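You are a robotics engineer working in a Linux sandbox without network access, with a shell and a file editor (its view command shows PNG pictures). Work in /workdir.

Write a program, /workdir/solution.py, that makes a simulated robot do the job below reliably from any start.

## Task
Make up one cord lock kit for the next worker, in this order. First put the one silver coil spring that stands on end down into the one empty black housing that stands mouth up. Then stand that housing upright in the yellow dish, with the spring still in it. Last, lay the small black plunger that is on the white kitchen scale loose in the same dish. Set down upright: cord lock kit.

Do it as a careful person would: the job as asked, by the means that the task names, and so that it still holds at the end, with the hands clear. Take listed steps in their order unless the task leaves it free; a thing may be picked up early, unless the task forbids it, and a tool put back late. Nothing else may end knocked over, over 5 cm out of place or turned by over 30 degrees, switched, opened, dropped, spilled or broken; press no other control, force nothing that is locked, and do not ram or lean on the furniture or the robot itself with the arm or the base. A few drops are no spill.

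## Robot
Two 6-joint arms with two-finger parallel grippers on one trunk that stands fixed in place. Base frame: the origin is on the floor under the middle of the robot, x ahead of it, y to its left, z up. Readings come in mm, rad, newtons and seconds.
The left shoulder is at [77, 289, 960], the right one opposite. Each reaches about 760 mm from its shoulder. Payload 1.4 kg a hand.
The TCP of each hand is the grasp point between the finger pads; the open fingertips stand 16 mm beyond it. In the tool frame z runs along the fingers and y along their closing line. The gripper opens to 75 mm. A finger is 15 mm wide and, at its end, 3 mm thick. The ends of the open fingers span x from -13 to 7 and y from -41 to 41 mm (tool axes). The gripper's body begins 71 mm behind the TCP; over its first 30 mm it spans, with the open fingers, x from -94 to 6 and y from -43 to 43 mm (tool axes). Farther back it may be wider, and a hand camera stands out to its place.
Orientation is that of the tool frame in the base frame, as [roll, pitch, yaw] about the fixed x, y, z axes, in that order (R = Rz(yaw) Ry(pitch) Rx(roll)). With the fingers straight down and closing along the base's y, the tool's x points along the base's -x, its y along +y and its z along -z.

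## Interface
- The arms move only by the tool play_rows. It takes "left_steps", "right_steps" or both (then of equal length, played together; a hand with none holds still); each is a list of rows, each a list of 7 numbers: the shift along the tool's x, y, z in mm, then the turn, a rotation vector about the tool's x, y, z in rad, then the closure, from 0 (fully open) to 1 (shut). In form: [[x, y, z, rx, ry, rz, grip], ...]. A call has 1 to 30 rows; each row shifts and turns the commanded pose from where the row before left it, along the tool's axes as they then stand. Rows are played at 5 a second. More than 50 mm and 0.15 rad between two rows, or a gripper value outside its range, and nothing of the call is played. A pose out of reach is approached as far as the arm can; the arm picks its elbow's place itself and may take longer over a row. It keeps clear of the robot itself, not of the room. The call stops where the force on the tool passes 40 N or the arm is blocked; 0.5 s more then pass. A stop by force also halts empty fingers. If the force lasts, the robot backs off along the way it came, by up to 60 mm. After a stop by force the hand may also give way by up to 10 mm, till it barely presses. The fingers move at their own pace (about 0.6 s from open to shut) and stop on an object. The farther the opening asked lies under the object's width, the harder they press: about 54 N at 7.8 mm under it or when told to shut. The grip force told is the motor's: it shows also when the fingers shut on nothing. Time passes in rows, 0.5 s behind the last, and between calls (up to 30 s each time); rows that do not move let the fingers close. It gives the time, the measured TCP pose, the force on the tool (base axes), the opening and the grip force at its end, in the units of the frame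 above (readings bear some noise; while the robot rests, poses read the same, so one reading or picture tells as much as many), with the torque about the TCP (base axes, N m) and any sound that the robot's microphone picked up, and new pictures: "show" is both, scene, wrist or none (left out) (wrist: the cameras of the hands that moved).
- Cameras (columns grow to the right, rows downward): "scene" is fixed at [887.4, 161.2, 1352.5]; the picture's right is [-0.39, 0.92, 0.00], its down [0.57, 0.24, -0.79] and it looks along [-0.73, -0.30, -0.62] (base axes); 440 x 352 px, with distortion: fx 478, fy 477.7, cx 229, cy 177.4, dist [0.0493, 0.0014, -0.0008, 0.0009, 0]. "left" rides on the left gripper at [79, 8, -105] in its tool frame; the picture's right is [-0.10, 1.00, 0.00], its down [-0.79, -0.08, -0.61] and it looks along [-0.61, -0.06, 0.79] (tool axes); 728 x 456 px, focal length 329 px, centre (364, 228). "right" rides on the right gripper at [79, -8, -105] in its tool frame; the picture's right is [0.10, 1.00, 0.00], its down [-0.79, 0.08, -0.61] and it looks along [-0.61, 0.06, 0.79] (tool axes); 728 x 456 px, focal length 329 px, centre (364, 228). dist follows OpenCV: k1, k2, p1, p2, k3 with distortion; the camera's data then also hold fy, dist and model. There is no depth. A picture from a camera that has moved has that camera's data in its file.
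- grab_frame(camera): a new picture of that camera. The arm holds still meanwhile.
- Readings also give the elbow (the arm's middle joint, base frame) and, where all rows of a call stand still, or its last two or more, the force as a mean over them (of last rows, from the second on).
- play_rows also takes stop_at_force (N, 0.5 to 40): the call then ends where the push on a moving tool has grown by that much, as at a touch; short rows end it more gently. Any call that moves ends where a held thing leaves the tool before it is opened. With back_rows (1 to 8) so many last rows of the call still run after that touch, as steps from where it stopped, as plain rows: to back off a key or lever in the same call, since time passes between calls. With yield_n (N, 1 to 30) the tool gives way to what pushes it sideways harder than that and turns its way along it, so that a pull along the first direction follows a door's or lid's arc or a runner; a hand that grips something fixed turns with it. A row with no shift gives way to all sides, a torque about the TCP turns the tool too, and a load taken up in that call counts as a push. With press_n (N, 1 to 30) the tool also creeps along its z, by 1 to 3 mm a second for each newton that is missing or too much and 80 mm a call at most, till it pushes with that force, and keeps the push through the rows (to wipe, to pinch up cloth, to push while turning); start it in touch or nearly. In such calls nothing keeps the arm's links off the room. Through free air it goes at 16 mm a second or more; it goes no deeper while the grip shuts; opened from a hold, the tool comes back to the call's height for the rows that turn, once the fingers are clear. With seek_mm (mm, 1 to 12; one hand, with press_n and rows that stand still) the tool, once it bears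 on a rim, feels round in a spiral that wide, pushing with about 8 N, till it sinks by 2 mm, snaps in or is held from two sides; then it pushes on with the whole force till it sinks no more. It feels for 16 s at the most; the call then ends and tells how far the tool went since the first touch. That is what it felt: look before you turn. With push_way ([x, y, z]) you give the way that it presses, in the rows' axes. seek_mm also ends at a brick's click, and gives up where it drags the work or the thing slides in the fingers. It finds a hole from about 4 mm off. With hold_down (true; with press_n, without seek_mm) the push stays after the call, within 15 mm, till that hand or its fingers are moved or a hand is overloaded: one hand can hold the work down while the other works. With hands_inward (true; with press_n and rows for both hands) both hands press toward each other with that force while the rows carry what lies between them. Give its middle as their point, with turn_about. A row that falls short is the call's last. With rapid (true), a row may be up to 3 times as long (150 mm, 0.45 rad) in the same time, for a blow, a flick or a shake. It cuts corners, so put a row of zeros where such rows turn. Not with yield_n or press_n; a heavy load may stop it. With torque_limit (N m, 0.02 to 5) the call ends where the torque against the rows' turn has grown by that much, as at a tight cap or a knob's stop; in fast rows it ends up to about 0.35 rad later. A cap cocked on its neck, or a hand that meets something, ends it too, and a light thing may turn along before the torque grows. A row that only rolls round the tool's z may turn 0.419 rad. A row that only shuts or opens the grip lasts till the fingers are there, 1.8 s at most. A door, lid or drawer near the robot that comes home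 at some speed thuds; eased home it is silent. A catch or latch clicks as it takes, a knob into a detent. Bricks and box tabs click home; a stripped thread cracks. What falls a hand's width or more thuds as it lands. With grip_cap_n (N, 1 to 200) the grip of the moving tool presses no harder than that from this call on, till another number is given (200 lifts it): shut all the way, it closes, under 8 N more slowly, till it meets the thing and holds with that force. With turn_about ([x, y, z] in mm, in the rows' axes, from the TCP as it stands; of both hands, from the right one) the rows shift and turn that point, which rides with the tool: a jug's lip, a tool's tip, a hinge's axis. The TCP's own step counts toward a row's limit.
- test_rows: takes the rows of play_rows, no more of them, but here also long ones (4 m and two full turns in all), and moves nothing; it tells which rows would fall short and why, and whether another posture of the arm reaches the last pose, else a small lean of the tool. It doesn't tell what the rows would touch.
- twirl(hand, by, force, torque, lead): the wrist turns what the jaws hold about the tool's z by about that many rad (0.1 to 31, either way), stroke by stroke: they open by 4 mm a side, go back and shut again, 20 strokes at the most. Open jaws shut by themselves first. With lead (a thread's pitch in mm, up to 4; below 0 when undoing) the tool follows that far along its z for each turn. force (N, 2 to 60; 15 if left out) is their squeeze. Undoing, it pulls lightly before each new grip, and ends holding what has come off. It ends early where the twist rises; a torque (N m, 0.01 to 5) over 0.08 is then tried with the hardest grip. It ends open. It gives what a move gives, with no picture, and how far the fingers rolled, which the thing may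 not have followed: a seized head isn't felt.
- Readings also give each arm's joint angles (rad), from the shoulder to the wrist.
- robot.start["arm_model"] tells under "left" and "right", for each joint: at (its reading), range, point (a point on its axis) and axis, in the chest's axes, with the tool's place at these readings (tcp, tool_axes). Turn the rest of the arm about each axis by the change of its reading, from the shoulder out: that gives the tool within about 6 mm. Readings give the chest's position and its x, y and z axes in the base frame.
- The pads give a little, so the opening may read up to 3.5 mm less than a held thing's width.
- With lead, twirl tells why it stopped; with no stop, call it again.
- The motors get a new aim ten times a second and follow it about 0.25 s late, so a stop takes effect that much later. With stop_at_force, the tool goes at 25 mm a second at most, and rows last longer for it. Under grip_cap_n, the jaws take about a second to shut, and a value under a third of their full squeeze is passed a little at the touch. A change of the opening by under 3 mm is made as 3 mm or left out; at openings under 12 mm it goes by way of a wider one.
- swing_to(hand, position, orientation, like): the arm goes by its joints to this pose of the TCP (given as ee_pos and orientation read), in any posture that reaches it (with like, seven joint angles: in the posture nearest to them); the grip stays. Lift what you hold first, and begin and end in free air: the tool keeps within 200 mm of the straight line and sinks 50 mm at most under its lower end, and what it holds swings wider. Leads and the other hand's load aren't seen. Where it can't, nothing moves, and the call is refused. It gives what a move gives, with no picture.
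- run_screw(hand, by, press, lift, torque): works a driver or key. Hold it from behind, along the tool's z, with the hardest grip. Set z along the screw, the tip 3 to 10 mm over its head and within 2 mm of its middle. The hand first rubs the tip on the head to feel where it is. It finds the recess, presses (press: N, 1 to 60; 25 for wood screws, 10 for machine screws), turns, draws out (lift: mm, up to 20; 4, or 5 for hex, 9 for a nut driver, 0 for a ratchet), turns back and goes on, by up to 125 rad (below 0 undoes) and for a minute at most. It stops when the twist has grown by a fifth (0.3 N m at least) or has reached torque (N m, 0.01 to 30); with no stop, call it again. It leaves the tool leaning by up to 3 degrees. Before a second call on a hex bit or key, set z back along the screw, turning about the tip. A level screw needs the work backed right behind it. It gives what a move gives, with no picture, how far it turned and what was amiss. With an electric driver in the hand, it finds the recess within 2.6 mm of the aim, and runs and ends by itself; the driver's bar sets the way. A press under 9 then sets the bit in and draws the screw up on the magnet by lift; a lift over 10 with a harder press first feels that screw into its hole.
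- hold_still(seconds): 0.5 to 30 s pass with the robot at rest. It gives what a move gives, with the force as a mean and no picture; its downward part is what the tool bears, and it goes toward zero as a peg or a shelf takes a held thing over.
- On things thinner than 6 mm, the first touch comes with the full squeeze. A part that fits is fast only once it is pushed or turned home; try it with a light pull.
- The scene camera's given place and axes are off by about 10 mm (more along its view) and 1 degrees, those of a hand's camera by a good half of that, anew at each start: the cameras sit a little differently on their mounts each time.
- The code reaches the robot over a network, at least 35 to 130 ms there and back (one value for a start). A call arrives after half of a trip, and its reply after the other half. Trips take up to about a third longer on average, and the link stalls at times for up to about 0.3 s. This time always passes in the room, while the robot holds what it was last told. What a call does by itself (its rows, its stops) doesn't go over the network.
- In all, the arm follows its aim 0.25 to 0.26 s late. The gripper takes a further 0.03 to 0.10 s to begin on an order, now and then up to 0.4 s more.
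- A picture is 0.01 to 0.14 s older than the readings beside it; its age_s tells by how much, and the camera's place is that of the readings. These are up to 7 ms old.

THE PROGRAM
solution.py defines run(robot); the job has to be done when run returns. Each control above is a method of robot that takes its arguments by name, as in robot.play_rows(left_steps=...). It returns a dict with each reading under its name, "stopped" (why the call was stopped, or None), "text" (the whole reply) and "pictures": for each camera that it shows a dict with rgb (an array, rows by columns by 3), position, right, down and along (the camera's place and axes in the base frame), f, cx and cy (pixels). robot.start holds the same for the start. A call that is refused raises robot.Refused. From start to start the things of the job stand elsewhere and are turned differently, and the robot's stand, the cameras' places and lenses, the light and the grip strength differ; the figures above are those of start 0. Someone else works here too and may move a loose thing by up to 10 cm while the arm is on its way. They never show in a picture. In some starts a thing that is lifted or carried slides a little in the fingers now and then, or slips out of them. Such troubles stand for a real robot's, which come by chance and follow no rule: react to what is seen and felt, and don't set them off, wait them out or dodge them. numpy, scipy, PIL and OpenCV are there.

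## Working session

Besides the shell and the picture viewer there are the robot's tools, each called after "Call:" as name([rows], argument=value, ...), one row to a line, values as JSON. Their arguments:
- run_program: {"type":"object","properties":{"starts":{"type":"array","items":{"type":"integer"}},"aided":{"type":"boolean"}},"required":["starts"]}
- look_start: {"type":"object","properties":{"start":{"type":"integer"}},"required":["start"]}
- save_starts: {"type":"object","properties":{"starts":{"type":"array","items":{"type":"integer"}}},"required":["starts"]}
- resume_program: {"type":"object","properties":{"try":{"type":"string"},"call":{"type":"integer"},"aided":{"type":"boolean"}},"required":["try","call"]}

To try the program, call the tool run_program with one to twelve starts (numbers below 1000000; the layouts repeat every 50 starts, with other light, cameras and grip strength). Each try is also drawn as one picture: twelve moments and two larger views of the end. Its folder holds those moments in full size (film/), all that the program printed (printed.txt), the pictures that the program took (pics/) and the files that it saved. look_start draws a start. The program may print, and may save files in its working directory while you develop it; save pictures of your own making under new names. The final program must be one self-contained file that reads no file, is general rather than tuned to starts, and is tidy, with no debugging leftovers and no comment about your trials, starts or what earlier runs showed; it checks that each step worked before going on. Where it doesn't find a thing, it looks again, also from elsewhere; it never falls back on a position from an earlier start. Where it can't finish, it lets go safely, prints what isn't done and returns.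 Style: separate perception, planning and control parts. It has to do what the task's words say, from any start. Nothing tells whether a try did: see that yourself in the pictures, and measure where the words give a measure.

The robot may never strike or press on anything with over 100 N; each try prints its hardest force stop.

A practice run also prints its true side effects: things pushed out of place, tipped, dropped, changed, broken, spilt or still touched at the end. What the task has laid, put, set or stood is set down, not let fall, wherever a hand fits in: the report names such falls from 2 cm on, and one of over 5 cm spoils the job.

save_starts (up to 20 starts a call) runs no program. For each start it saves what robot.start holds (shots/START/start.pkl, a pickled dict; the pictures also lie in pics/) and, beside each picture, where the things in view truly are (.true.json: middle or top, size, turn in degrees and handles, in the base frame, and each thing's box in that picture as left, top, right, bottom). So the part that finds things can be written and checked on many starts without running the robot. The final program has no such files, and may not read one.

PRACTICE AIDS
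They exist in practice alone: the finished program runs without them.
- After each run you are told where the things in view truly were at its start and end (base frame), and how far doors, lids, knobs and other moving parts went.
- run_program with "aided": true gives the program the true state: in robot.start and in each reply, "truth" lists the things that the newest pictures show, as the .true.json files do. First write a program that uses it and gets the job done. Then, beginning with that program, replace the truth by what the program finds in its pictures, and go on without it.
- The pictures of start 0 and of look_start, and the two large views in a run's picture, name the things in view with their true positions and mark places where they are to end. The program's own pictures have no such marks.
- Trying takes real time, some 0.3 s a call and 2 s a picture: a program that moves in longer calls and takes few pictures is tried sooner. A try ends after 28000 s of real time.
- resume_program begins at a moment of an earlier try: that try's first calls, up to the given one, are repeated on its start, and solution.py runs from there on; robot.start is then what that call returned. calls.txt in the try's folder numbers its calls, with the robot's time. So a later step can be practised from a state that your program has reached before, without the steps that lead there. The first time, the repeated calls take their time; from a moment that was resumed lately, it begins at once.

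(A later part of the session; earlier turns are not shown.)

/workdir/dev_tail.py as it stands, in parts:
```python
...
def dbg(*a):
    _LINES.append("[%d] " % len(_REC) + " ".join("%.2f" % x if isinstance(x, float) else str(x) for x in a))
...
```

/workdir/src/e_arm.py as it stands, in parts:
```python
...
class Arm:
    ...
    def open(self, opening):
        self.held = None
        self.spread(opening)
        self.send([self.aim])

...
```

```bash
cd /workdir && cat src/c_world.py src/a_geom.py dev_tail.py e10.py e9.py mkexp.py
```

```text
# ---------------------------------------------------------------- perception: calibration

class Thing:
    """A thing for as long as it stays in one place; level is its foot's height over the table.

    Its pose is x, y, yaw and by how much higher the table is there for the hand that has felt it.
    """

    def __init__(self, name, place, yaw, level):
        self.name, self.pose, self.level = name, np.array([place[0], place[1], yaw, 0.0]), level
        self.seen, self.felt_by = 0, None


class World:
    """Fits the arms' errors and the things' places to all pictures together.

    An arm's errors are its joints' offsets, their sag under load, the shift and turn of the
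    camera on its mount and how far bright things bleed in its pictures. Each picture also
    has the play that the joints had at that moment.
    """

    OFFSET, SAG, SHIFT, SPIN, BLEED = slice(0, 6), slice(6, 12), slice(12, 15), slice(15, 18), 18
    ARM_SPREAD = np.r_[[0.03] * 6, [1e-6, 0.002, 0.004, 0.02, 0.02, 1e-6], [5.0] * 3, [0.008] * 3, 0.5]
    PLAY_SPREAD = np.array([0.0025, 0.001, 0.001, 0.0015, 0.002, 0.002])
    TABLE, TABLE_SPREAD, TOUCH_SPREAD = 750.0, 3.0, 0.2
    PIXEL_SPREAD = {"scale": 0.25, "dish": 1.0, "spring": 0.35, "housing": 0.2, "plunger": 0.5}

    def __init__(self, start):
        self.kinematics = {hand: Kinematics(start, hand) for hand in HANDS}
        self.errors = {hand: np.zeros(19) for hand in HANDS}
        self.mounts = {}
        for hand, kinematics in self.kinematics.items():
            p, R = kinematics.forward(kinematics.at)
            camera = View(start["pictures"][hand]).camera
            self.mounts[hand] = R.T @ (camera.p - p), R.T @ camera.R
        self.table = self.TABLE
        self.views, self.things = [], {}

    def view(self, hand, reply, play=0.0):
        """The view that a reply holds, placed by the calibration so far."""
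        view, kinematics = HandView(reply["pictures"][hand], hand, reply[hand + "_width"]), self.kinematics[hand]
        R = view.camera.R @ self.mounts[hand][1].T
        read = np.array(reply[hand + "_joint angles"])[Kinematics.JOINTS]
        view.joints = kinematics.inverse(view.camera.p - R @ self.mounts[hand][0], R, read, -0.1, -0.1)[0]
        view.torque, view.play = kinematics.gravity(view.joints), np.zeros(6) + play
        self.place_view(view)
        view.mask_gripper(5 if any(v.finger_edges for v in self.views if v.hand == hand) else 20)
        return view

    def joint_errors(self, hand, torque):
        return self.errors[hand][self.OFFSET] + self.errors[hand][self.SAG] * torque

    def place_view(self, view):
        errors, (shift, axes) = self.errors[view.hand], self.mounts[view.hand]
        q = view.joints + self.joint_errors(view.hand, view.torque) + view.play
        p, R, joint_axes, joint_points = self.kinematics[view.hand].chain(q)
        shift, axes = shift + errors[self.SHIFT], turn(errors[self.SPIN]) @ axes
        view.tool = p, R
        view.tool_camera = Camera(shift, axes, view.f, view.centre)
        view.camera = Camera(p + R @ shift, R @ axes, view.f, view.centre)
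        return joint_axes, joint_points

    def place(self, thing):
        return np.r_[thing.pose[:2], self.table + thing.level + thing.pose[3]]

    def support(self, place):
        """The name of what a small thing at a place rests on, and that one's height over the table."""
        dish, scale = self.things.get("dish"), self.things.get("scale")
        if dish and np.linalg.norm(place[:2] - dish.pose[:2]) < DISH_RADIUS - 12:
            return "dish", DISH_FLOOR
        if scale and (np.abs((place[:2] - scale.pose[:2]) @ turn(scale.pose[2] * UP)[:2, :2]) < np.array(SCALE_SIZE) / 2).all():
            return "scale", SCALE_TOP
        return "table", 0.0

    def dark_things(self):
        """Places of what could be taken for the plunger: the housing, and the key in any corner of the scale."""
        scale = self.things["scale"]
        places = list(self.place(scale) + plate(*2 * np.array(SCALE_KEY), SCALE_TOP)[::6] @ turn(scale.pose[2] * UP).T)
        if "housing" in self.things:
            places += [self.place(self.things["housing"]) + z * UP for z in (4, 12, 20)]
        return places

    def expect(self, name, place, yaw=0.0):
        """Take a thing to be at a place where it has not been seen yet."""
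        self.things[name] = Thing(name, place, yaw, 0.0 if name in ("scale", "dish") else self.support(place)[1])

    def note(self, view, name, edges):
        """Take in a sighting. One that is too far from the last place to be an error starts a new place."""
        thing, sight = self.things.get(name), view.camera.p - edges.place
        tolerance = (4 + 0.03 * np.linalg.norm(sight)) / max(unit(sight)[2], 0.5)
        if name == "scale" and thing.seen < 2:
            tolerance = 80
        if (thing is None or not thing.seen or thing.felt_by not in (None, view.hand)
                or np.linalg.norm(edges.place[:2] - thing.pose[:2]) > tolerance
                or name not in ("spring", "dish") and abs(wrap(edges.yaw - thing.pose[2], np.pi)) > 0.25):
            self.expect(name, edges.place, edges.yaw)
            thing = self.things[name]
        if name in ("spring", "dish"):
            edges.points = edges.points @ turn(edges.yaw * UP).T
            thing.pose[2] = 0.0
        elif abs(wrap(edges.yaw - thing.pose[2])) > np.pi / 2:
            edges.points = edges.points * [-1, -1, 1]
        thing.seen += 1
        view.sightings.append((thing, edges))

    def equations(self, view, columns, size):
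        """The view's weighted pixel errors, and their slopes by the unknowns and by its play."""
        joint_axes, joint_points = self.place_view(view)
        arm, bleed = columns[view.hand], self.errors[view.hand][self.BLEED]
        errors, slopes = [], []
        for thing, edges in [(None, edges) for edges in view.finger_edges] + view.sightings:
            J = np.zeros((len(edges.points), size + 6))
            own = J[:, arm:arm + 19]
            if thing is None:
                camera, R, X, spread = view.tool_camera, np.eye(3), edges.points, 0.15
            else:
                camera, R, spread = view.camera, view.tool[1], self.PIXEL_SPREAD[thing.name] * edges.roughness
                arms = edges.points @ turn(thing.pose[2] * UP).T
                X = self.place(thing) + arms
            error = ((camera.project(X) - edges.seen) * edges.normals).sum(1)
            slope = camera.slope(X, edges.normals)
            own[:, self.SHIFT] = -slope @ R
            own[:, self.SPIN] = -np.cross(X - camera.p, slope) @ R
            if thing is not None:
                by_joint = -np.einsum("njk,nk->nj", np.cross(joint_axes, X[:, None] - joint_points), slope)
                own[:, self.OFFSET], own[:, self.SAG], J[:, size:] = by_joint, by_joint * view.torque, by_joint
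                J[:, 0] = J[:, columns[thing] + 3] = slope[:, 2]
                J[:, columns[thing]:columns[thing] + 2] = slope[:, :2]
                if thing.name not in ("spring", "dish"):
                    J[:, columns[thing] + 2] = np.cross(arms, slope)[:, 2]
            if thing is None or thing.name == "scale":
                own[:, self.BLEED] = -1 if thing is None else 1
                error = error + bleed * own[:, self.BLEED]
            elif thing.name != "dish":
                error, J = error - error.mean(), J - J.mean(0)
            weight = 1 / (spread * np.sqrt(len(error) / 4)) / np.sqrt(1 + np.mean(error ** 2) / (4 * spread + 1) ** 2)
            errors.append(error * weight)
            slopes.append(J * weight)
        if view.bears_beside:
            tip, J = lowest_tip(*view.tool, view.opening), np.zeros((1, size + 6))
            own, by_joint = J[:, arm:arm + 19], np.cross(joint_axes, tip - joint_points)[:, 2]
            own[:, self.OFFSET], own[:, self.SAG], J[:, size:] = by_joint, by_joint * view.torque, by_joint
            J[:, 0] = J[:, columns[view.bears_beside] + 3] = -1
            errors.append([(tip - self.place(view.bears_beside))[2] / self.TOUCH_SPREAD])
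            slopes.append(J / self.TOUCH_SPREAD)
        return np.concatenate(errors), np.vstack(slopes)

    def adjust(self, view, rounds=3):
        """Add a view and fit everything anew."""
        if view.sightings or view.finger_edges or view.bears_beside:
            self.views.append(view)
        for earlier in self.views[:-1]:
            earlier.rgb = earlier.grey = earlier.clear = None
        things = list({thing: None for v in self.views for thing, _ in v.sightings})
        columns = {hand: 1 + 19 * k for k, hand in enumerate(HANDS)}
        columns.update({thing: 39 + 4 * k for k, thing in enumerate(things)})
        size = 39 + 4 * len(things)
        spreads = [[1e3, 1e3, 3, 10 if thing.felt_by else 1e-3] for thing in things]
        firmness = 1 / np.concatenate([[self.TABLE_SPREAD], self.ARM_SPREAD, self.ARM_SPREAD, *spreads]) ** 2
        for _ in range(rounds):
            now = np.concatenate([[self.table - self.TABLE], *self.errors.values(), np.zeros(size - 39)])
            H, g, plays = np.diag(firmness), firmness * now, []
            for v in self.views:
                error, J = self.equations(v, columns, size)
                shared, own = J[:, :size], J[:, size:]
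                inverse = np.linalg.inv(own.T @ own + np.diag(self.PLAY_SPREAD ** -2))
                link, pull = shared.T @ own, own.T @ error + v.play / self.PLAY_SPREAD ** 2
                H += shared.T @ shared - link @ inverse @ link.T
                g += shared.T @ error - link @ inverse @ pull
                plays.append((inverse, link, pull))
            step = -np.linalg.solve(H, g)
            self.table += step[0]
            for hand in HANDS:
                self.errors[hand] += step[columns[hand]:columns[hand] + 19]
            for thing in things:
                thing.pose += step[columns[thing]:columns[thing] + 4]
            for v, (inverse, link, pull) in zip(self.views, plays):
                v.play -= inverse @ (pull + link.T @ step)
        self.place_view(view)
import cv2
import numpy as np
from scipy.ndimage import map_coordinates
from scipy.spatial.transform import Rotation

UP = np.array([0.0, 0.0, 1.0])
HANDS = ("right", "left")


def unit(v):
    return v / np.linalg.norm(v, axis=-1, keepdims=True)


def turn(rotvec):
    return cv2.Rodrigues(np.asarray(rotvec, float))[0]


def rotvec(R):
    return Rotation.from_matrix(R).as_rotvec()


def wrap(angle, period=2 * np.pi):
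    return (angle + period / 2) % period - period / 2


def heading(yaw):
    return np.array([np.cos(yaw), np.sin(yaw), 0.0])


def tool_axes(yaw, pitch=0.0):
    """Fingers down, leaning forward by pitch toward the heading yaw; they close level."""
    return turn(yaw * UP) @ turn([0, -pitch, 0]) @ np.diag([-1.0, 1.0, -1.0])


class Kinematics:
    """The six moving joints of one arm."""

    JOINTS = [0, 1, 3, 4, 5, 6]
    LINK_KG = (0.0, 1.4, 1.0, 0.45, 0.4, 0.7)

    def __init__(self, start, hand):
        model = start["arm_model"][hand]
        self.at, self.range, self.point, axis = (
            np.array(model[key], float)[self.JOINTS] for key in ("at", "range", "point", "axis"))
        self.axis = unit(axis)
        self.tcp = np.array(model["tcp"], float)
        self.axes = Rotation.from_matrix(np.array(model["tool_axes"]).T).as_matrix()
        self.chest = np.array(start["chest position"], float)
        self.shoulder = self.chest + self.point[0]

    def chain(self, q):
        """The tool's pose, and each joint's axis and place."""
        R, t, axes, points = np.eye(3), self.chest, [], []
        for axis, point, change in zip(self.axis, self.point, q - self.at):
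            axes.append(R @ axis)
            points.append(R @ point + t)
            R = R @ turn(axis * change)
            t = points[-1] - R @ point
        return R @ self.tcp + t, R @ self.axes, np.array(axes), np.array(points)

    def forward(self, q):
        return self.chain(q)[:2]

    def jacobian(self, q):
        p, _, axes, points = self.chain(q)
        return np.vstack([np.cross(axes, p - points).T, axes.T])

    def gravity(self, q):
        """Rough torque of the arm's own weight at each joint, in N m."""
        p, _, axes, points = self.chain(q)
        middles = (points + np.vstack([points[1:], p])) / 2
        weights = -9.81e-3 * np.array(self.LINK_KG)[:, None] * UP
        return np.array([axes[j] @ np.cross(middles[j:] - points[j], weights[j:]).sum(0)
                         for j in range(6)])

    def inverse(self, p, R, q, margin=0.0, bend=0.0):
        """Joints nearest to the pose within the limits, and by how many mm they miss it."""
        low, high = self.range[:, 0] + margin, self.range[:, 1] - margin
        low[2] = STRAIGHT_ELBOW + bend
        weight = np.array([1, 1, 1, 150, 150, 150.0])
        q = np.clip(q, low, high)
        for _ in range(60):
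            here, axes = self.forward(q)
            miss = np.r_[p - here, rotvec(R @ axes.T)] * weight
            J = self.jacobian(q) * weight[:, None]
            push = J.T @ miss
            J[:, ((q <= low) & (push < 0)) | ((q >= high) & (push > 0))] = 0
            step = np.linalg.solve(J.T @ J + 4 * np.eye(6), J.T @ miss)
            if np.abs(step).max() < 1e-6:
                break
            q = np.clip(q + step * min(1, 0.3 / np.abs(step).max()), low, high)
        return q, np.linalg.norm(miss)

    def bearing(self, p):
        """The heading from the shoulder to a point."""
        return np.arctan2(p[1] - self.shoulder[1], p[0] - self.shoulder[0])

    def distance(self, p):
        return np.hypot(p[0] - self.shoulder[0], p[1] - self.shoulder[1])

    def posture(self, p, R, margin=0.1, bend=0.35):
        """Joints for the pose with room to spare, or None."""
        first = self.at[0] + self.axis[0, 2] * wrap(self.bearing(p) - self.bearing(self.chest + self.point[2]))
        q, miss = self.inverse(p, R, np.array([first, 0.6, 1.4, 0.8, 1.57, 0.0]), margin, bend)
        return q if miss < 0.2 else None


STRAIGHT_ELBOW = 0.24


import pickle, traceback
np.set_printoptions(suppress=True, linewidth=250, precision=1, floatmode="fixed", legacy="1.25")
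_LINES, _REC = [], []
def dbg(*a):
    _LINES.append("[%d] " % len(_REC) + " ".join("%.2f" % x if isinstance(x, float) else str(x) for x in a))
def tru(arm):
    T = {t["name"]: t for t in arm.reply.get("truth", [])}
    out = []
    for n, k in (("yellow dish", "D"), ("coil spring", "S"), ("cord lock housing with spring", "H"), ("cord lock plunger", "P")):
        if n in T: out.append("%s%s y%s t%s" % (k, np.array(T[n].get("centre", T[n].get("top"))), T[n].get("yaw"), T[n].get("tilt")))
    if out: dbg("    truth", *out)
class _Rec:
    def __init__(s, robot):
        s.robot, s.start, s.Refused = robot, robot.start, robot.Refused
    def __getattr__(s, name):
        def call(**kw):
            r = getattr(s.robot, name)(**kw)
            c = dict(r); c["pictures"] = {k: dict(p, rgb=cv2.imencode(".png", p["rgb"])[1]) for k, p in (r.get("pictures") or {}).items()}
            _REC.append((name, kw, c))
            return r
        return call
_main = run
def run(robot):
    try:
        _main(_Rec(robot))
    except Exception:
        print(traceback.format_exc()[-900:])
    open("dbg.txt", "w").write("\n".join(_LINES) + "\n")
    pickle.dump((robot.start, _REC), open("rec.pkl", "wb"))
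def run(robot):
    global SPRING_HOLD
    job=Job(robot);W=job.world;rs=np.random.RandomState(2)
    job.locate('spring');hand=job.active
    g0=next(holds(W,[hand],'spring',SPRING_WAYS[:1],4.0),None) or next(holds(W,[hand],'spring',SPRING_WAYS,1.0))
    W.expect('housing',np.array([0,0,750.]))
    arm=job.straddle(g0,(22,9,0));job.feel_table(arm,g0)
    for rep in range(6):
      for hold,cap in ((9.5,3),(11.5,3),(9.5,5),(9.5,-3)):
        SPRING_HOLD=hold;g=Grasp(hand,'spring',g0.yaw,g0.pitch,18.)
        for k in range(4):
            arm.move(*g.pose(job.place('spring')),4,settle=True)
            if not job.sight(arm,'spring'): return
            miss=(g.pose(job.place('spring'))[0]-arm.pose()[0])@turn(g.yaw*UP)
            if (np.abs(miss)<[1.8,1,1.5]).all(): break
        th=W.things['spring'];held=Held('spring',job.place('spring'),0,*arm.pose())
        T=lambda:[(t['centre'],t['tilt']) for t in arm.reply['truth'] if t['name']=='coil spring']
        t0=T();before=spring_slide(job.view,held.foot,held.axes);c0=arm.reply['clock']
        if cap>0: arm.grip(cap);w0=f0=0
        else:
            arm.closure=.955;arm.send([arm.aim]*2,grip_cap_n=3);w0,f0=arm.opening,arm.reply[hand+'_finger_force']
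            arm.grip(14)
        w,f=arm.opening,arm.reply[hand+'_finger_force'];c1=arm.reply['clock']
        after=spring_slide(arm.look(),held.foot,held.axes)
        dbg('GRIP',hold,cap,miss,'w',w0,f0,w,f,'dt',c1-c0,'moved',None if None in (before,after) else float(after-before),t0,T())
        arm.open(18)
        lift=th.pose[3];W.expect('spring',job.place('spring'));W.things['spring'].pose[3]=lift
        if not job.sight(arm,'spring'): return
class Stop(Exception): pass
def insert(self, arm, R):
    rs=np.random.RandomState(1)
    for rep in range(6):
        if not self.hover(arm,R): dbg('NOHOVER');break
        for k in range(4):
            beyond=rs.choice([0,0,-.7,.7,-1.3,1.3]) if k else 0
            a=self.sink(arm,beyond,4.5,2.8);dbg('ENTRY' if k==0 else 'BACK',a,beyond,*self.spring_offset(arm))
            if not a: break
            a=self.sink(arm,beyond,SPRING_HOLD,SPRING_HOLD-1.4);dbg('DEEP',a,beyond,*self.spring_offset(arm))
        arm.shift((12 - self.spring_offset(arm)[2]) * UP, 3, joints=arm.IN_PLANE)
        R=self.over_housing(arm,self.g)
    raise Stop()
Job.insert=insert
_oh=Job.over_housing
def oh(self,arm,g): self.g=g;return _oh(self,arm,g)
Job.over_housing=oh
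_r=run
def run(robot):
    try: _r(robot)
    except Stop: pass
import sys
src=''.join(open(f'/workdir/src/{f}.py').read() for f in ('a_geom','b_see','b2_things','c_world','d_plan','e_arm','f_job'))
open('solution.py','w').write(src+open(sys.argv[1]).read()+open('dev_tail.py').read())
```

```bash
cd /workdir && cat src/b2_things.py
```

```text
def spots(view, table, bright):
    """Places of small bright or dark things that stand alone on the table, likeliest first."""
    step, height = 2.0, SPRING_LENGTH / 2 if bright else HOUSING_TOP * 0.7
    grid, uv = view.plan(np.array([450.0, 0.0, table + height]), 450, step)
    known = (sample(view.clear, uv, 0) > 0.5) & ((grid - view.camera.p) @ view.camera.R[:, 2] > 30)
    sharpness = view.camera.f / np.linalg.norm(grid - view.camera.p, axis=-1) ** 2 * (view.camera.p[2] - table)
    known &= sharpness > 0.25
    values = np.log(sample(blur(view.rgb.min(2) if bright else view.rgb.max(2), 0.6), uv, 0) + 8)
    ground = cv2.medianBlur((45 * values).astype(np.uint8), 31).astype(np.float32) / 45
    excess = (values - ground) * known
    strength = blur(excess if bright else -excess, (2.0 if bright else 3.5) / step)
    peaks = (strength == cv2.dilate(strength, disc(15 / step))) & (strength > 0.12) & known
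    found = []
    for k in zip(*np.nonzero(peaks)):
        place = grid[k] - height * UP
        score = min(strength[k], prominence(view, place, bright))
        if score > 0.25:
            found.append((score, place))
    return sorted(found, key=lambda spot: -spot[0])


def looks_like_table(log_colour):
    return log_colour.max() < np.log(190) and np.ptp(log_colour) < 0.45


def prominence(view, place, bright):
    """By how much a small thing is brighter, or darker, than all of the table round it."""
    radius, height = (9, SPRING_LENGTH) if bright else (20, HOUSING_TOP)
    points, normals = outline(view.camera, place + np.vstack([ring(radius, 0, 16), ring(radius, height, 16)]), 32)
    gaps = np.array([1.0, 3.0, 6.0])[:, None, None] * max(view.camera.pixels_per_mm(place), 0.7)
    around = view.camera.project(points) + gaps * normals
    clear = sample(view.clear, around)
    if np.isnan(clear).mean() > 0.05 or (clear > 0.5).mean() < 0.6:
        return 0.0
    own = view.camera.project(place + np.vstack([ring(radius / 5, z * height, 8) for z in (0.3, 0.5, 0.7)]))
    own, around = (np.log(np.stack([sample(view.rgb[..., c], uv, 0) for c in range(3)], -1) + 8)
                   for uv in (own, around[clear > 0.5]))
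    ground = np.median(around, 0)
    if not looks_like_table(ground):
        return 0.0
    own, around = (colours.min(1) if bright else -colours.max(1) for colours in (own, around))
    return np.percentile(own, 65) - 2 * np.percentile(around, 90) + np.median(around)


def is_bare(view, place, radius=30.0):
    """Whether the view shows nothing but plain table round a place."""
    grid, uv = view.plan(place, radius + 10, 1.0)
    inside = np.linalg.norm(grid - place, axis=-1) < radius
    if not (sample(view.clear, uv, 0) > 0.5).all():
        return False
    colours = np.log(np.stack([sample(channel, uv) for channel in cv2.split(view.rgb)], -1) + 8)
    ground = np.median(colours[inside], 0)
    return looks_like_table(ground) and np.abs(blur(colours, 1.5) - blur(colours, 6.0))[inside].max() < 0.2


def window(middle, half, zoom=4):
    """The pixel coordinates of a finely sampled square of the picture."""
    ticks = np.arange(-half, half, 1 / zoom)
    return middle + np.stack(np.meshgrid(ticks, ticks), -1)


def nearest_blob(mask, uv, middle, bridge):
    """The pixels of the blob nearest to middle; gaps up to bridge samples wide don't split it."""
    if not mask.any():
        return None
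    _, labels = cv2.connectedComponents(cv2.dilate(mask.astype(np.uint8), disc(bridge / 2)))
    labels = labels * mask
    areas = np.bincount(labels.ravel())
    areas[0] = 0
    distance = np.where(areas[labels] > 0.3 * areas.max(), np.linalg.norm(uv - middle, axis=-1), np.inf)
    return uv[labels == labels.flat[distance.argmin()]]


def enclose(camera, pixels, shape, place, axes, freedom, clear=None, halo=0.0):
    """Move a convex shape until it just encloses the pixels: by how many mm it misses, and its outline."""
    normals = ring(1.0, 0, 24)[:, :2]
    seen = pixels[(pixels @ normals.T).argmax(0)]
    if clear is not None:
        free = sample(clear, seen + 1.5 * normals, 0) > 0.5
        if free.sum() < 18:
            return np.inf, None
        normals, seen = normals[free], seen[free]
    freedom, moved = np.r_[freedom, 0.7], np.zeros(7)
    swell = halo
    for _ in range(8):
        points = shape[(camera.project(place + shape @ axes.T) @ normals.T).argmax(0)]
        world = place + points @ axes.T
        error = ((camera.project(world) - seen) * normals).sum(1) + swell
        slope = camera.slope(world, normals)
        J = np.c_[slope, np.cross(world - place, slope), np.ones(len(slope))] * freedom
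        step = -np.linalg.solve(J.T @ J + np.eye(7), J.T @ error + moved)
        moved += step
        step *= freedom
        place, axes, swell = place + step[:3], turn(step[3:6]) @ axes, swell + step[6]
    miss = np.sqrt(np.mean(error ** 2) + 0.25 * (swell - halo) ** 2) / camera.pixels_per_mm(place)
    return miss, Edges(points, seen, normals, 1.0, place, axes)


def glints(view, middle, half, pixels_per_mm, held=False):
    """The cluster of thin bright marks nearest to middle, which is how coiled wire shows."""
    uv, probe, white = window(middle, half), disc(max(2 * pixels_per_mm, 3)), view.rgb.min(2)
    marks = sample(cv2.morphologyEx(white, cv2.MORPH_TOPHAT, probe.max(1, keepdims=True) if held else probe), uv, 0)
    ground, top = np.median(marks), np.percentile(marks, 99.3)
    if top < 3 * ground + 15:
        return None
    marked = marks > ground + 0.35 * (top - ground)
    if held:
        marked &= sample(white, uv, 0) > 0.6 * np.percentile(sample(white, uv, 0)[marked], 90)
    return nearest_blob(marked, uv, middle, 4 * 2.5 * pixels_per_mm)


def find_spring(view, place):
    """The outline of a spring that stands near a place."""
    camera, middle = view.camera, place + SPRING_LENGTH / 2 * UP
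    size = camera.pixels_per_mm(middle)
    pixels = glints(view, camera.project(middle), 20 * size, size)
    if pixels is None:
        return None
    place = camera.on_level(pixels.mean(0), middle[2]) - SPRING_LENGTH / 2 * UP
    miss, edges = enclose(camera, pixels, SHAPES["spring"], place, np.eye(3), SLIDE, view.clear)
    view.dbg = miss
    return edges if miss < 0.6 + 0.5 / size else None


def edge_field(view, middle, half, zoom):
    """The direction of the colour edges in a window, as vectors of twice their angle, at most 1 long."""
    uv = window(middle, half, zoom)
    patch = np.stack([sample(channel, uv, 0) for channel in cv2.split(np.log(blur(view.rgb, 0.5) + 12))], -1)
    known = sample(cv2.erode(view.clear, disc(1)), uv, 0) > 0.5
    dx, dy = cv2.Sobel(patch, -1, 1, 0), cv2.Sobel(patch, -1, 0, 1)
    xx, yy, xy = (blur((a * b).sum(2), 0.5 * zoom) * known for a, b in ((dx, dx), (dy, dy), (dx, dy)))
    grain = np.median((xx + yy)[known]) if known.any() else 0.0
    return (np.stack([xx - yy, 2 * xy], -1) / (xx + yy + 4 * grain + 1e-6)[..., None]).astype(np.float32)


def match_housing(view, place, yaws, within, zoom=2):
    """The score, mouth's pixel and yaw at which the outlines of a housing and its mouth lie best along edges."""
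    camera, top = view.camera, place + HOUSING_TOP * UP
    middle, size = camera.project((place + top) / 2), camera.pixels_per_mm(top)
    half, reach = int(20 * size) + 2, int(within * size) + 1
    field, best = edge_field(view, middle, half + reach, zoom), (0.0, middle, 0.0)
    for yaw in yaws:
        score = 1.0
        for shape, count in ((HOUSING_BODY, 80), (SHAPES["housing"], 40)):
            points, normals = outline(camera, place + shape @ turn(yaw * UP).T, count)
            columns, rows = np.clip(np.round((camera.project(points) - middle + half) * zoom), 0, 2 * half * zoom - 1).T
            pattern = np.zeros((2 * half * zoom, 2 * half * zoom, 2), np.float32)
            nx, ny = normals.T
            np.add.at(pattern, (rows.astype(int), columns.astype(int)), np.c_[nx * nx - ny * ny, 2 * nx * ny] / count)
            score = score * np.sqrt(np.maximum(cv2.matchTemplate(field, pattern, cv2.TM_CCORR), 0))
        _, peak, _, at = cv2.minMaxLoc(score)
        if peak > best[0]:
            best = peak, camera.project(top) + np.array(at) / zoom - reach, yaw
    return best


def find_housing(view, place):
    """The edge of the mouth of a housing that stands near a place; it is rough if the spring glints in it."""
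    yaw = 0.0
    for turns, within, zoom, least in ((np.arange(0, 180, 10), 14, 2, 0.25), (np.arange(-8, 9, 2), 2, 3, 0.42)):
        score, pixel, yaw = match_housing(view, place, yaw + np.radians(turns), within, zoom)
        view.dbg = score
        if score < least:
            return None
        place = view.camera.on_level(pixel, place[2] + HOUSING_TOP) - HOUSING_TOP * UP
    edges = trace_mouth(view, place, yaw, view.clear) if glint_in_mouth(view, place, yaw) < 1.2 else None
    return edges or rough_mouth(view, place, yaw)


def track_housing(view, place, yaw):
    """Find a housing of known place and yaw again in a view too flat to tell its distance."""
    score, pixel, _ = match_housing(view, place, [yaw], 6, 3)
    view.dbg = score
    top = place + HOUSING_TOP * UP
    shift = view.camera.R[:, :2] @ (pixel - view.camera.project(top)) / view.camera.pixels_per_mm(top)
    return rough_mouth(view, place + shift, yaw) if score > 0.42 else None


def rough_mouth(view, place, yaw):
    axes = turn(yaw * UP)
    points, normals = outline(view.camera, place + SHAPES["housing"] @ axes.T, 24)
    edges = Edges((points - place) @ axes, view.camera.project(points), normals, 1.0, place, axes)
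    edges.roughness = 3.0
    return edges


def trace_mouth(view, place, yaw, clear):
    reach = max(1.0, 0.7 * view.camera.pixels_per_mm(place))
    edges = trace(view.camera, 1000 - view.grey, clear, SHAPES["housing"], place, turn(yaw * UP),
                  SLIDE_AND_TURN, (reach, reach, 1.0), 3, 44, along_mouth_side)
    return edges if edges is not None and edges.share > 0.7 else None


def along_mouth_side(points):
    return (np.abs(points[:, :2]) < np.array(MOUTH_SIZE) / 2 - 1).any(1)


def find_upright(view, name, place, within):
    """The spring or the housing: at a place, or else at a likely spot within some mm of it."""
    find = find_spring if name == "spring" else find_housing
    edges = find(view, place) if view.shows(place + 15 * UP) else None
    if edges is None and within:
        near = [spot for _, spot in spots(view, place[2], name == "spring") if np.linalg.norm(spot - place) < within]
        edges = next(filter(None, (find(view, spot) for spot in near[:4])), None)
    return edges


def dark_marks(view, place, within, avoid):
    """Places of the plunger-sized dark marks near a place, strongest first, but none near those to avoid."""
    step, lift = 1.5, PLUNGER_HEIGHT / 2 * UP
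    grid, uv = view.plan(place + lift, within + 20, step)
    values = np.log(sample(view.rgb.max(2), uv, 0) + 8)
    strength = blur(cv2.morphologyEx(values, cv2.MORPH_BLACKHAT, disc(13 / step)), 3.5 / step)
    peaks = (strength == cv2.dilate(strength, disc(9 / step))) & (strength > 0.2) & (sample(view.clear, uv, 0) > 0.5)
    peaks &= np.linalg.norm(grid - place - lift, axis=-1) < within
    for point in avoid:
        peaks &= np.linalg.norm(grid - view.camera.on_level(view.camera.project(point), grid[0, 0, 2]), axis=-1) > 13
    return grid[peaks][np.argsort(-strength[peaks])] - lift


def find_plunger(view, place, within, avoid):
    """The dark mark near a place that best has the plunger's outline."""
    fits = [outline_plunger(view, mark) for mark in dark_marks(view, place, within, avoid)[:4]]
    miss, edges = min(fits, key=lambda fit: fit[0], default=(np.inf, None))
    view.dbg = miss
    return edges if miss < 1.0 else None


def outline_plunger(view, place):
    """By how many mm a plunger lying near a place misses the sharp edges there, and its outline."""
    camera = view.camera
    middle, size = camera.project(place + PLUNGER_HEIGHT / 2 * UP), camera.pixels_per_mm(place)
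    uv = window(middle, 16 * size)
    smooth = blur(view.grey, 0.7)
    steepness = sample(np.hypot(cv2.Sobel(smooth, -1, 1, 0), cv2.Sobel(smooth, -1, 0, 1)) * view.clear, uv, 0)
    pixels = nearest_blob(steepness > 0.5 * np.percentile(steepness, 99.5), uv, middle, 8 * size)
    if pixels is None:
        return np.inf, None
    fits = (enclose(camera, pixels, SHAPES["plunger"], place, turn(yaw * UP), (20, 20, 1e-6, 1e-6, 1e-6, 1.0),
                    view.clear, 1.2) for yaw in np.arange(8) * np.pi / 4)
    return min(fits, key=lambda fit: fit[0])


def spring_slide(view, foot, axes):
    """How far along the fingers the held spring's foot shows from where it should be, in mm, or None."""
    camera, middle = view.tool_camera, foot + axes[:, 2] * SPRING_LENGTH / 3
    size = camera.pixels_per_mm(middle)
    pixels = glints(view, camera.project(middle), 12 * size, size, True)
    if pixels is None:
        return None
    way = camera.project(foot + [0, 0, 0.5]) - camera.project(foot - [0, 0, 0.5])
    expected = (camera.project(foot + SHAPES["spring"] @ axes.T) @ way).max()
    return ((pixels @ way).max() - expected) / (way @ way)


def glint_in_mouth(view, place, yaw):
    """How much brighter than the housing's rim the brightest part of its inside is, as a ratio."""
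    grid, uv = view.plan(place + HOUSING_TOP * UP, 9, 0.25)
    values = sample(view.rgb.min(2), uv, 0)
    beyond = (np.abs((grid - place) @ turn(yaw * UP))[..., :2] - np.array(MOUTH_SIZE) / 2).max(-1)
    return np.percentile(values[beyond < -0.3], 96) / (np.median(values[(beyond > 0.2) & (beyond < 1.4)]) + 3)
```

```bash
cd /workdir && cat src/b_see.py
```

```text
# ---------------------------------------------------------------- perception: shapes

def ring(radius, z, count=32):
    angles = np.arange(count) * 2 * np.pi / count
    return np.c_[radius * np.cos(angles), radius * np.sin(angles), np.full(count, float(z))]


def plate(length, width, z, corner=0.0):
    """The edge of a level rectangle, its length along x, with round corners."""
    arc = ring(1.0, 0.0, 24) @ turn([0, 0, np.pi / 24]).T
    return arc * corner + np.sign(arc) * [length / 2 - corner, width / 2 - corner, 0] + z * UP


SCALE_SIZE, SCALE_TOP, SCALE_KEY = (220.0, 170.0), 18.0, (86.0, 55.0)
DISH_RADIUS, DISH_RIM, DISH_FLOOR = 60.0, 37.0, 7.0
SPRING_WIDTH, SPRING_LENGTH = 6.0, 17.0
HOUSING_TOP, MOUTH_SIZE = 24.0, (11.0, 7.0)
PLUNGER_LENGTH, PLUNGER_WIDTH, PLUNGER_HEIGHT = 16.0, 11.0, 6.0
TIP = 16.0

SHAPES = {
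    "scale": np.vstack([plate(*SCALE_SIZE, z, 20.0) for z in (17.6, 12.3)]),
    "dish": np.vstack([ring(59.2, 36.3, 48), ring(50.3, 14.0, 48), ring(34.0, 0.0, 48)]),
    "spring": np.vstack([ring(SPRING_WIDTH / 2, z, 16) for z in (0.3, SPRING_LENGTH - 0.3)]),
    "housing": plate(*MOUTH_SIZE, HOUSING_TOP),
    "plunger": np.vstack([plate(PLUNGER_LENGTH, PLUNGER_WIDTH, z, 1.0) for z in (0.2, PLUNGER_HEIGHT - 0.2)]
                         + [[[PLUNGER_LENGTH / 2 + 3, y, z] for y in (-1.5, 1.5) for z in (1.5, 4.5)]]),
}
HOUSING_BODY = np.vstack([plate(11.5, 10.0, 0.0, 2.5), plate(18.0, 11.5, 6.3, 3.5),
                          plate(17.5, 11.4, 19.3, 3.5), plate(13.6, 9.9, HOUSING_TOP, 2.4)])
# One finger in the tool frame; y counts outward from its pad.
FINGER_END = np.array([[6.0, 0.15, 16], [6.0, 2.83, 16], [-4.9, 0.15, 16],
                       [6.3, 6.2, -4], [6.3, 0.15, -4], [-22.4, 0.15, -4]])
FINGER_ROOT = np.array([[6.0, 31, -68], [6.0, 27, -45], [6.0, 0, -68], [-52.0, 0, -68]])


def finger(points, side, opening):
    return (points + [0, opening / 2, 0]) * [1, side, 1]


def lowest_tip(p, R, opening):
    corners = p + np.vstack([finger(FINGER_END[:3], side, opening) for side in (-1, 1)]) @ R.T
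    return corners[corners[:, 2].argmin()]


# ---------------------------------------------------------------- perception: pictures

class Camera:
    def __init__(self, p, R, f, centre):
        self.p, self.R, self.f, self.centre = p, R, f, centre

    def project(self, X):
        c = (X - self.p) @ self.R
        return self.centre + self.f * c[..., :2] / np.maximum(c[..., 2:], 1e-3)

    def ray(self, uv):
        xy = (np.asarray(uv) - self.centre) / self.f
        return unit(np.concatenate([xy, np.ones_like(xy[..., :1])], -1) @ self.R.T)

    def on_level(self, uv, z):
        ray = self.ray(uv)
        return self.p + ray * (z - self.p[2]) / np.minimum(ray[..., 2:], -1e-3)

    def pixels_per_mm(self, X):
        return self.f / max((X - self.p) @ self.R[:, 2], 1e-3)

    def slope(self, X, normals):
        """How far each point's image moves along its normal per mm that the point moves."""
        c = (X - self.p) @ self.R
        along = -(normals * c[:, :2]).sum(1) / c[:, 2]
        return (np.c_[normals, along] * self.f / c[:, 2:]) @ self.R.T


def sample(image, uv, outside=np.nan):
    """Image values at pixel coordinates, in which the first pixel's middle is (0.5, 0.5)."""
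    return map_coordinates(image, [uv[..., 1] - 0.5, uv[..., 0] - 0.5], np.float32, order=1, cval=outside)


def blur(image, sigma):
    return cv2.GaussianBlur(image, (0, 0), sigma)


def disc(radius):
    size = 2 * int(round(radius)) + 1
    return cv2.getStructuringElement(cv2.MORPH_ELLIPSE, (size, size))


def fill_hull(mask, uv, value=1):
    hull = cv2.convexHull(np.clip(uv, -2000, 2000).astype(np.float32))
    cv2.fillConvexPoly(mask, np.round((hull - 0.5) * 16).astype(np.int32), value, shift=4)


def outline(camera, points, count):
    """Points spread along the outline of a convex body, and its outward normals in the picture."""
    corners = points[cv2.convexHull(camera.project(points).astype(np.float32), returnPoints=False)[:, 0]]
    following = np.roll(corners, -1, 0)
    sides = camera.project(following) - camera.project(corners)
    lengths = np.linalg.norm(sides, axis=1)
    ends = np.cumsum(lengths)
    places = (np.arange(count) + 0.5) * ends[-1] / count
    k = np.searchsorted(ends, places)
    back = ((ends[k] - places) / lengths[k])[:, None]
    return following[k] + (corners[k] - following[k]) * back, unit(sides[k] @ [[0, -1], [1, 0]])


def snap(image, uv, normals, reach):
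    """Where the image falls outward by the largest share near each point, and the size of that fall."""
    steps = np.arange(-reach - 2, reach + 2.01, 0.25)
    lines = uv[:, None] + normals[:, None] * steps[:, None]
    across = (normals @ [[0, 1], [-1, 0]])[:, None] * 0.7
    profile = sum(sample(image, lines + k * across) for k in (-1, 0, 1)) / 3
    fall = np.nan_to_num(profile[:, :-4] - profile[:, 4:])
    steps = steps[2:-2]
    share = fall / (np.nan_to_num(profile[:, 2:-2]) + 15) * (np.abs(steps) <= reach)
    near = np.abs(steps - steps[share.argmax(1)][:, None]) <= 1.0
    peak = (fall * near).argmax(1)
    height = fall[np.arange(len(uv)), peak]
    weight = (np.abs(steps - steps[peak][:, None]) <= 1.25) * (np.clip(fall - 0.4 * height[:, None], 0, None) + 1e-9)
    return uv + normals * ((weight @ steps) / weight.sum(1))[:, None], height * np.isfinite(profile).all(1)


class Edges:
    """Points of a body's outline (in its own frame), and where a picture shows them."""

    def __init__(self, points, seen, normals, share, place, axes):
        self.points, self.seen, self.normals = points, seen, normals
        self.share, self.place, self.axes = share, place, axes
        self.roughness = 1.0

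    @property
    def yaw(self):
        return np.arctan2(self.axes[1, 0], self.axes[0, 0])


def trace(camera, image, clear, shape, place, axes, freedom, reaches, contrast, count=48, keep=None, halo=0.0):
    """Move a convex shape until its outline lies on the image's edges; it is brighter inside.

    freedom is the expected shift (mm) and turn (rad); halo is how many pixels the shape spreads in the image.
    """
    freedom, moved, swell = np.r_[freedom, 0.7], np.zeros(7), halo
    for reach in reaches:
        world, normals = outline(camera, place + shape @ axes.T, count)
        points = (world - place) @ axes
        wanted = np.ones(count, bool) if keep is None else keep(points)
        seen, fall = snap(image, camera.project(world) + swell * normals, normals, reach)
        wanted &= sample(clear, camera.project(world), 0) > 0.5
        good = wanted & (fall > contrast) & (sample(clear, seen, 0) > 0.5)
        if good.sum() < 6:
            return None
        points, seen, normals = points[good], seen[good], normals[good]
        for _ in range(4):
            world = place + points @ axes.T
            error = ((camera.project(world) - seen) * normals).sum(1) + swell
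            slope = camera.slope(world, normals)
            J = np.c_[slope, np.cross(world - place, slope), np.ones(len(slope))] * freedom
            weight = 1 / (1 + (error / (0.25 * reach)) ** 2) / (0.3 * reach) ** 2
            step = -np.linalg.solve(J.T @ (J * weight[:, None]) + np.eye(7), J.T @ (weight * error) + moved)
            moved += step
            step *= freedom
            place, axes, swell = place + step[:3], turn(step[3:6]) @ axes, swell + step[6]
    good = np.abs(error) < max(1.0, reach / 2)
    if good.sum() < 6:
        return None
    return Edges(points[good], (seen - halo * normals)[good], normals[good], good.sum() / wanted.sum(), place, axes)


class View:
    """One picture with its camera, and the part of it that the gripper leaves clear."""

    def __init__(self, picture):
        self.rgb = np.asarray(picture["rgb"], np.float32)
        self.f, self.centre = picture["f"], np.array([picture["cx"], picture["cy"]], float)
        if picture.get("dist") is not None:
            lens = np.array([[self.f, 0, self.centre[0]], [0, picture["fy"], self.centre[1]], [0, 0, 1]])
            self.rgb = cv2.undistort(self.rgb, lens, np.array(picture["dist"], float))
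        axes = np.array([picture["right"], picture["down"], picture["along"]], float).T
        self.camera = Camera(np.array(picture["position"], float), Rotation.from_matrix(axes).as_matrix(),
                             self.f, self.centre)
        self.grey = self.rgb.mean(2)
        self.clear = np.ones_like(self.grey)

    def yellowness(self):
        red, green, blue = cv2.split(blur(self.rgb, 0.6))
        return (np.minimum(red, green) - blue - 0.6 * np.abs(red - green)) / (red + 40)

    def plan(self, middle, half, step):
        """A square grid on the level of middle, its rows along x, and the grid's pixels."""
        ticks = np.arange(-half, half + step / 2, step)
        grid = middle + np.stack(np.meshgrid(ticks, ticks, [0.0], indexing="ij"), -1)[:, :, 0]
        return grid, self.camera.project(grid)

    def shows(self, X, margin=0):
        """Whether a point and margin pixels around it are in the picture and clear of the gripper."""
        around = self.camera.project(X) + margin * ring(1.0, 0, 8)[:, :2]
        return bool((sample(self.clear, around, 0) > 0.5).all())


class HandView(View):
    """A picture of a hand's camera, with the arm's state and what was found in it."""

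    def __init__(self, picture, hand, opening):
        super().__init__(picture)
        self.hand, self.opening = hand, opening
        self.joints = self.torque = self.tool = self.tool_camera = None
        self.play = np.zeros(6)
        self.sightings, self.finger_edges, self.bears_beside = [], [], None

    def mask_gripper(self, margin):
        mask = np.zeros(self.grey.shape, np.uint8)
        for side in (-1, 1):
            for part in (FINGER_END, np.vstack([FINGER_END[3:], FINGER_ROOT])):
                fill_hull(mask, self.tool_camera.project(finger(part, side, self.opening)))
        mask[int(self.tool_camera.project(FINGER_ROOT[2])[1]) - 8:] = 1
        self.clear = 1 - cv2.dilate(mask, disc(margin)).astype(np.float32)


def inside_plate(size, corner, yaw, half, step):
    """For each cell of a plan grid, its depth in mm inside a turned rounded rectangle."""
    ticks = np.arange(-half, half + step / 2, step)
    cells = np.stack(np.meshgrid(ticks, ticks, indexing="ij"), -1) @ turn(yaw * UP)[:2, :2]
    beyond = np.abs(cells) - np.array(size) / 2 + corner
    return corner - np.linalg.norm(np.maximum(beyond, 0), axis=-1) - np.minimum(beyond.max(-1), 0)


# ---------------------------------------------------------------- perception: the things

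SLIDE = (20, 20, 1e-6, 1e-6, 1e-6, 1e-6)
SLIDE_AND_TURN = (20, 20, 1e-6, 1e-6, 1e-6, 0.3)
LOOSE = (30, 30, 15, 0.06, 0.06, 0.15)


def find_fingers(view, within):
    """The outlines of the fingers' ends where they stand against something white."""
    camera, found = view.tool_camera, []
    ground = cv2.dilate(view.grey, disc(6))
    lit = (ground > 0.6 * np.percentile(view.grey, 97)).astype(np.float32)
    shade = view.grey / (ground + 1)
    white = np.where(lit > 0, shade, 0.3).astype(np.float32)
    for side in (-1, 1):
        shape = finger(FINGER_END, side, view.opening)
        column, row = camera.project(shape[0]).astype(int)
        mask = np.zeros(white.shape, np.uint8)
        fill_hull(mask, camera.project(shape))
        part = np.s_[row - 6:row + 20, column - 20:column + 21]
        inner, outer = mask[part], (cv2.dilate(mask, disc(4)) - mask)[part]
        scores = cv2.matchTemplate(white[row - 6 - within:row + 20 + within, column - 20 - within:column + 21 + within],
                                   (outer / outer.sum() - inner / inner.sum()).astype(np.float32), cv2.TM_CCORR)
        _, score, _, best = cv2.minMaxLoc(scores)
        if score < 0.35:
            continue
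        shift = camera.R[:, :2] @ (np.array(best) - within) / camera.pixels_per_mm(shape[0])
        edges = trace(camera, 400 - 100 * shade, cv2.erode(lit, disc(2)), shape, shift, np.eye(3),
                      (3, 3, 3, 0.01, 0.01, 0.01), (3, 2, 2), 12, 140, lambda points: points[:, 2] > 2)
        if edges is not None and edges.share > 0.85 and len(edges.points) >= 35:
            found.append(edges)
    return found


def locate_scale(view, table, guess=None):
    """Roughly where a white rounded rectangle of the scale's size lies: its place and yaw."""
    middle, half, yaws = np.array([500.0, 0.0]), 500, np.arange(0, np.pi, np.pi / 36)
    if guess is not None:
        middle, half, yaws = guess[:2], 260, [guess[2]]
    grid, uv = view.plan(np.r_[middle, table + SCALE_TOP], half, 5)
    known = sample(view.clear, uv, 0) > 0.5
    values = sample(view.rgb.min(2), uv, 0)
    if known.sum() < 500:
        return None
    level = (np.percentile(values[known], 20) + np.percentile(values[known], 98)) / 2
    signs = (np.where(values > level, 1, -1) * known).astype(np.float32)
    best = (0.3, None)
    for yaw in yaws:
        depth = inside_plate(SCALE_SIZE, 20, yaw, 170, 5)
        inner, outer = (cv2.filter2D(signs, -1, (part / part.sum()).astype(np.float32), borderType=cv2.BORDER_CONSTANT)
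                        for part in (depth > 0, (depth <= 0) & (depth > -25)))
        score = inner - np.maximum(outer + 0.6, 0)
        k = np.unravel_index(score.argmax(), score.shape)
        if score[k] > best[0]:
            best = (score[k], np.r_[grid[k][:2], yaw])
    return best[1]


def along_scale_side(points):
    return (np.abs(points[:, :2]) < np.array(SCALE_SIZE) / 2 - 25).any(1)


def trace_scale(view, table, pose):
    """The scale's outline, from a rough place and yaw."""
    white = view.rgb.min(2)
    place, axes = np.r_[pose[:2], table], turn(pose[2] * UP)
    unmarked = cv2.morphologyEx(white, cv2.MORPH_CLOSE, disc(8))
    for image, reaches, keep in ((unmarked, (24, 16, 10, 8), None), (white, (8, 6, 3, 2, 2), along_scale_side)):
        edges = trace(view.camera, image, view.clear, SHAPES["scale"], place, axes, LOOSE, reaches, 8, 170, keep)
        if edges is None:
            return None
        place, axes = edges.place, edges.axes
    return edges if edges.share > 0.88 and len(edges.points) >= 40 else None


def find_scale(view, table, pose):
    edges = trace_scale(view, table, pose)
    if edges is None:
        pose = locate_scale(view, table, pose)
        edges = None if pose is None else trace_scale(view, table, pose)
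    return edges


def find_dish(view, table, guess=None):
    """The outline of the dish: near a guessed place, or else round one of the yellow blobs."""
    yellow, places = view.yellowness(), [] if guess is None else [guess]
    mask = cv2.morphologyEx(((yellow > 0.2) & (view.clear > 0.5)).astype(np.uint8), cv2.MORPH_OPEN, disc(2))
    _, _, stats, middles = cv2.connectedComponentsWithStats(mask)
    for k in 1 + np.argsort(-stats[1:, cv2.CC_STAT_AREA])[:3]:
        place = view.camera.on_level(middles[k], table + 25) - 25 * UP
        if stats[k, cv2.CC_STAT_AREA] > 0.3 * (DISH_RADIUS * view.camera.pixels_per_mm(place)) ** 2 > 60:
            places.append(place)
    for place in places:
        size = min(DISH_RADIUS * view.camera.pixels_per_mm(place), 160)
        edges = trace(view.camera, 100 + 100 * np.clip(yellow, -0.05, 0.3), view.clear, SHAPES["dish"], place, np.eye(3),
                      (30, 30, 4, 0.01, 0.01, 1e-6), (0.5 * size, 0.3 * size, 12, 6, 4, 4), 4, 90,
                      lambda points: points[:, 2] > 10, 1.8)
        if edges is not None and edges.share > 0.65 and len(edges.points) >= 27:
            return edges
    return None
```

```bash
cd /workdir && cat > t63.py <<'E'
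import re,glob,numpy as np,collections
D=collections.defaultdict(list)
for f in sorted(glob.glob('runs/028_start*/dbg.txt')):
    for l in open(f):
        if 'GRIP' not in l: continue
        m=re.match(r'\[(\d+)\] GRIP (\S+) (\S+) \[(.*?)\] w (\S+) (\S+) (\S+) (\S+) dt (\S+) moved (\S+) (\[.*?\)\]) (\[.*\])',l)
        if not m: print(l);continue
        a=eval(m[11]);b=eval(m[12])
        if not a or not b: print(f,l);continue
        d=np.linalg.norm(np.array(a[0][0][:2])-b[0][0][:2])
        D[(m[2],m[3])].append((d,b[0][1],float(m[7]),float(m[8]),np.nan if m[10]=='None' else float(m[10]),b[0][0][2]))
for k,v in D.items():
    v=np.array(v);print(k,len(v),'d mean %.2f max %.1f'%(v[:,0].mean(),v[:,0].max()),'tilt',v[:,1].mean().round(2),v[:,1].max(),'w',v[:,2].min(),v[:,2].max(),'f',v[:,3].min(),v[:,3].max(),'moved',np.nanpercentile(np.abs(v[:,4]),[50,75,90]).round(1),np.isnan(v[:,4]).sum())
E
python t63.py; for d in runs/028_start*; do echo $d $(grep -c GRIP $d/dbg.txt); grep GRIP $d/dbg.txt | awk '{for(i=1;i<=NF;i++) if($i=="moved") printf "%s ", $(i+1)}'; echo; done
```

```text
('9.50', '3') 36 d mean 0.66 max 1.4 tilt 0.11 1.0 w 5.3 5.6 f 5.3 7.7 moved [0.5 1.2 2.4] 0
('11.50', '3') 36 d mean 0.61 max 2.0 tilt 0.28 1.0 w 5.3 5.8 f 3.0 7.7 moved [1.  1.7 2.5] 0
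('9.50', '5') 36 d mean 0.46 max 1.4 tilt 0.17 1.0 w 5.1 5.9 f 3.3 9.5 moved [0.6 1.2 4.6] 0
('9.50', '-3') 36 d mean 0.77 max 2.2 tilt 0.19 3.0 w 4.9 5.3 f 10.0 15.1 moved [0.9 1.5 2.4] 0
runs/028_start101 24
-0.23 -0.93 0.19 -1.05 0.03 1.16 -1.14 -0.00 3.34 2.04 0.41 0.89 5.90 0.70 0.89 -3.11 -0.88 -0.46 6.23 0.90 1.13 0.47 3.12 0.21 
runs/028_start108 24
-2.86 0.37 -0.67 0.06 -0.06 -0.06 0.47 1.13 -0.22 -1.55 0.02 -1.77 -0.18 -1.13 -0.25 -0.69 -0.06 -1.64 0.91 -1.71 0.46 -0.18 0.03 1.12 
runs/028_start114 24
-0.42 -1.99 0.36 0.56 1.89 0.85 -0.06 -11.74 -6.03 -0.82 -10.13 -0.04 -1.62 -0.35 0.65 -9.03 -0.70 -1.84 -7.52 0.21 -0.78 -11.77 -1.47 -0.09 
runs/028_start116 24
0.01 -1.15 -0.71 -0.02 -0.54 -1.91 -1.20 -0.59 0.10 -1.25 -1.32 1.15 -0.16 -1.06 -0.30 1.41 1.95 3.30 -0.02 2.05 1.41 0.00 -2.56 0.60 
runs/028_start119 24
0.18 -0.22 -0.01 -0.22 1.09 0.66 -0.44 -2.85 -0.24 -0.23 -0.28 -1.29 0.75 -0.42 0.63 0.69 -0.43 -1.14 -0.02 -0.24 -0.21 0.41 -0.20 0.90 
runs/028_start122 24
-0.00 -0.97 -0.95 0.94 -1.92 -0.48 0.00 0.00 0.48 -0.24 -0.24 1.65 0.94 -1.71 -6.17 -1.68 -0.00 2.96 0.97 -0.24 0.94 -3.66 -0.24 -1.19 
```

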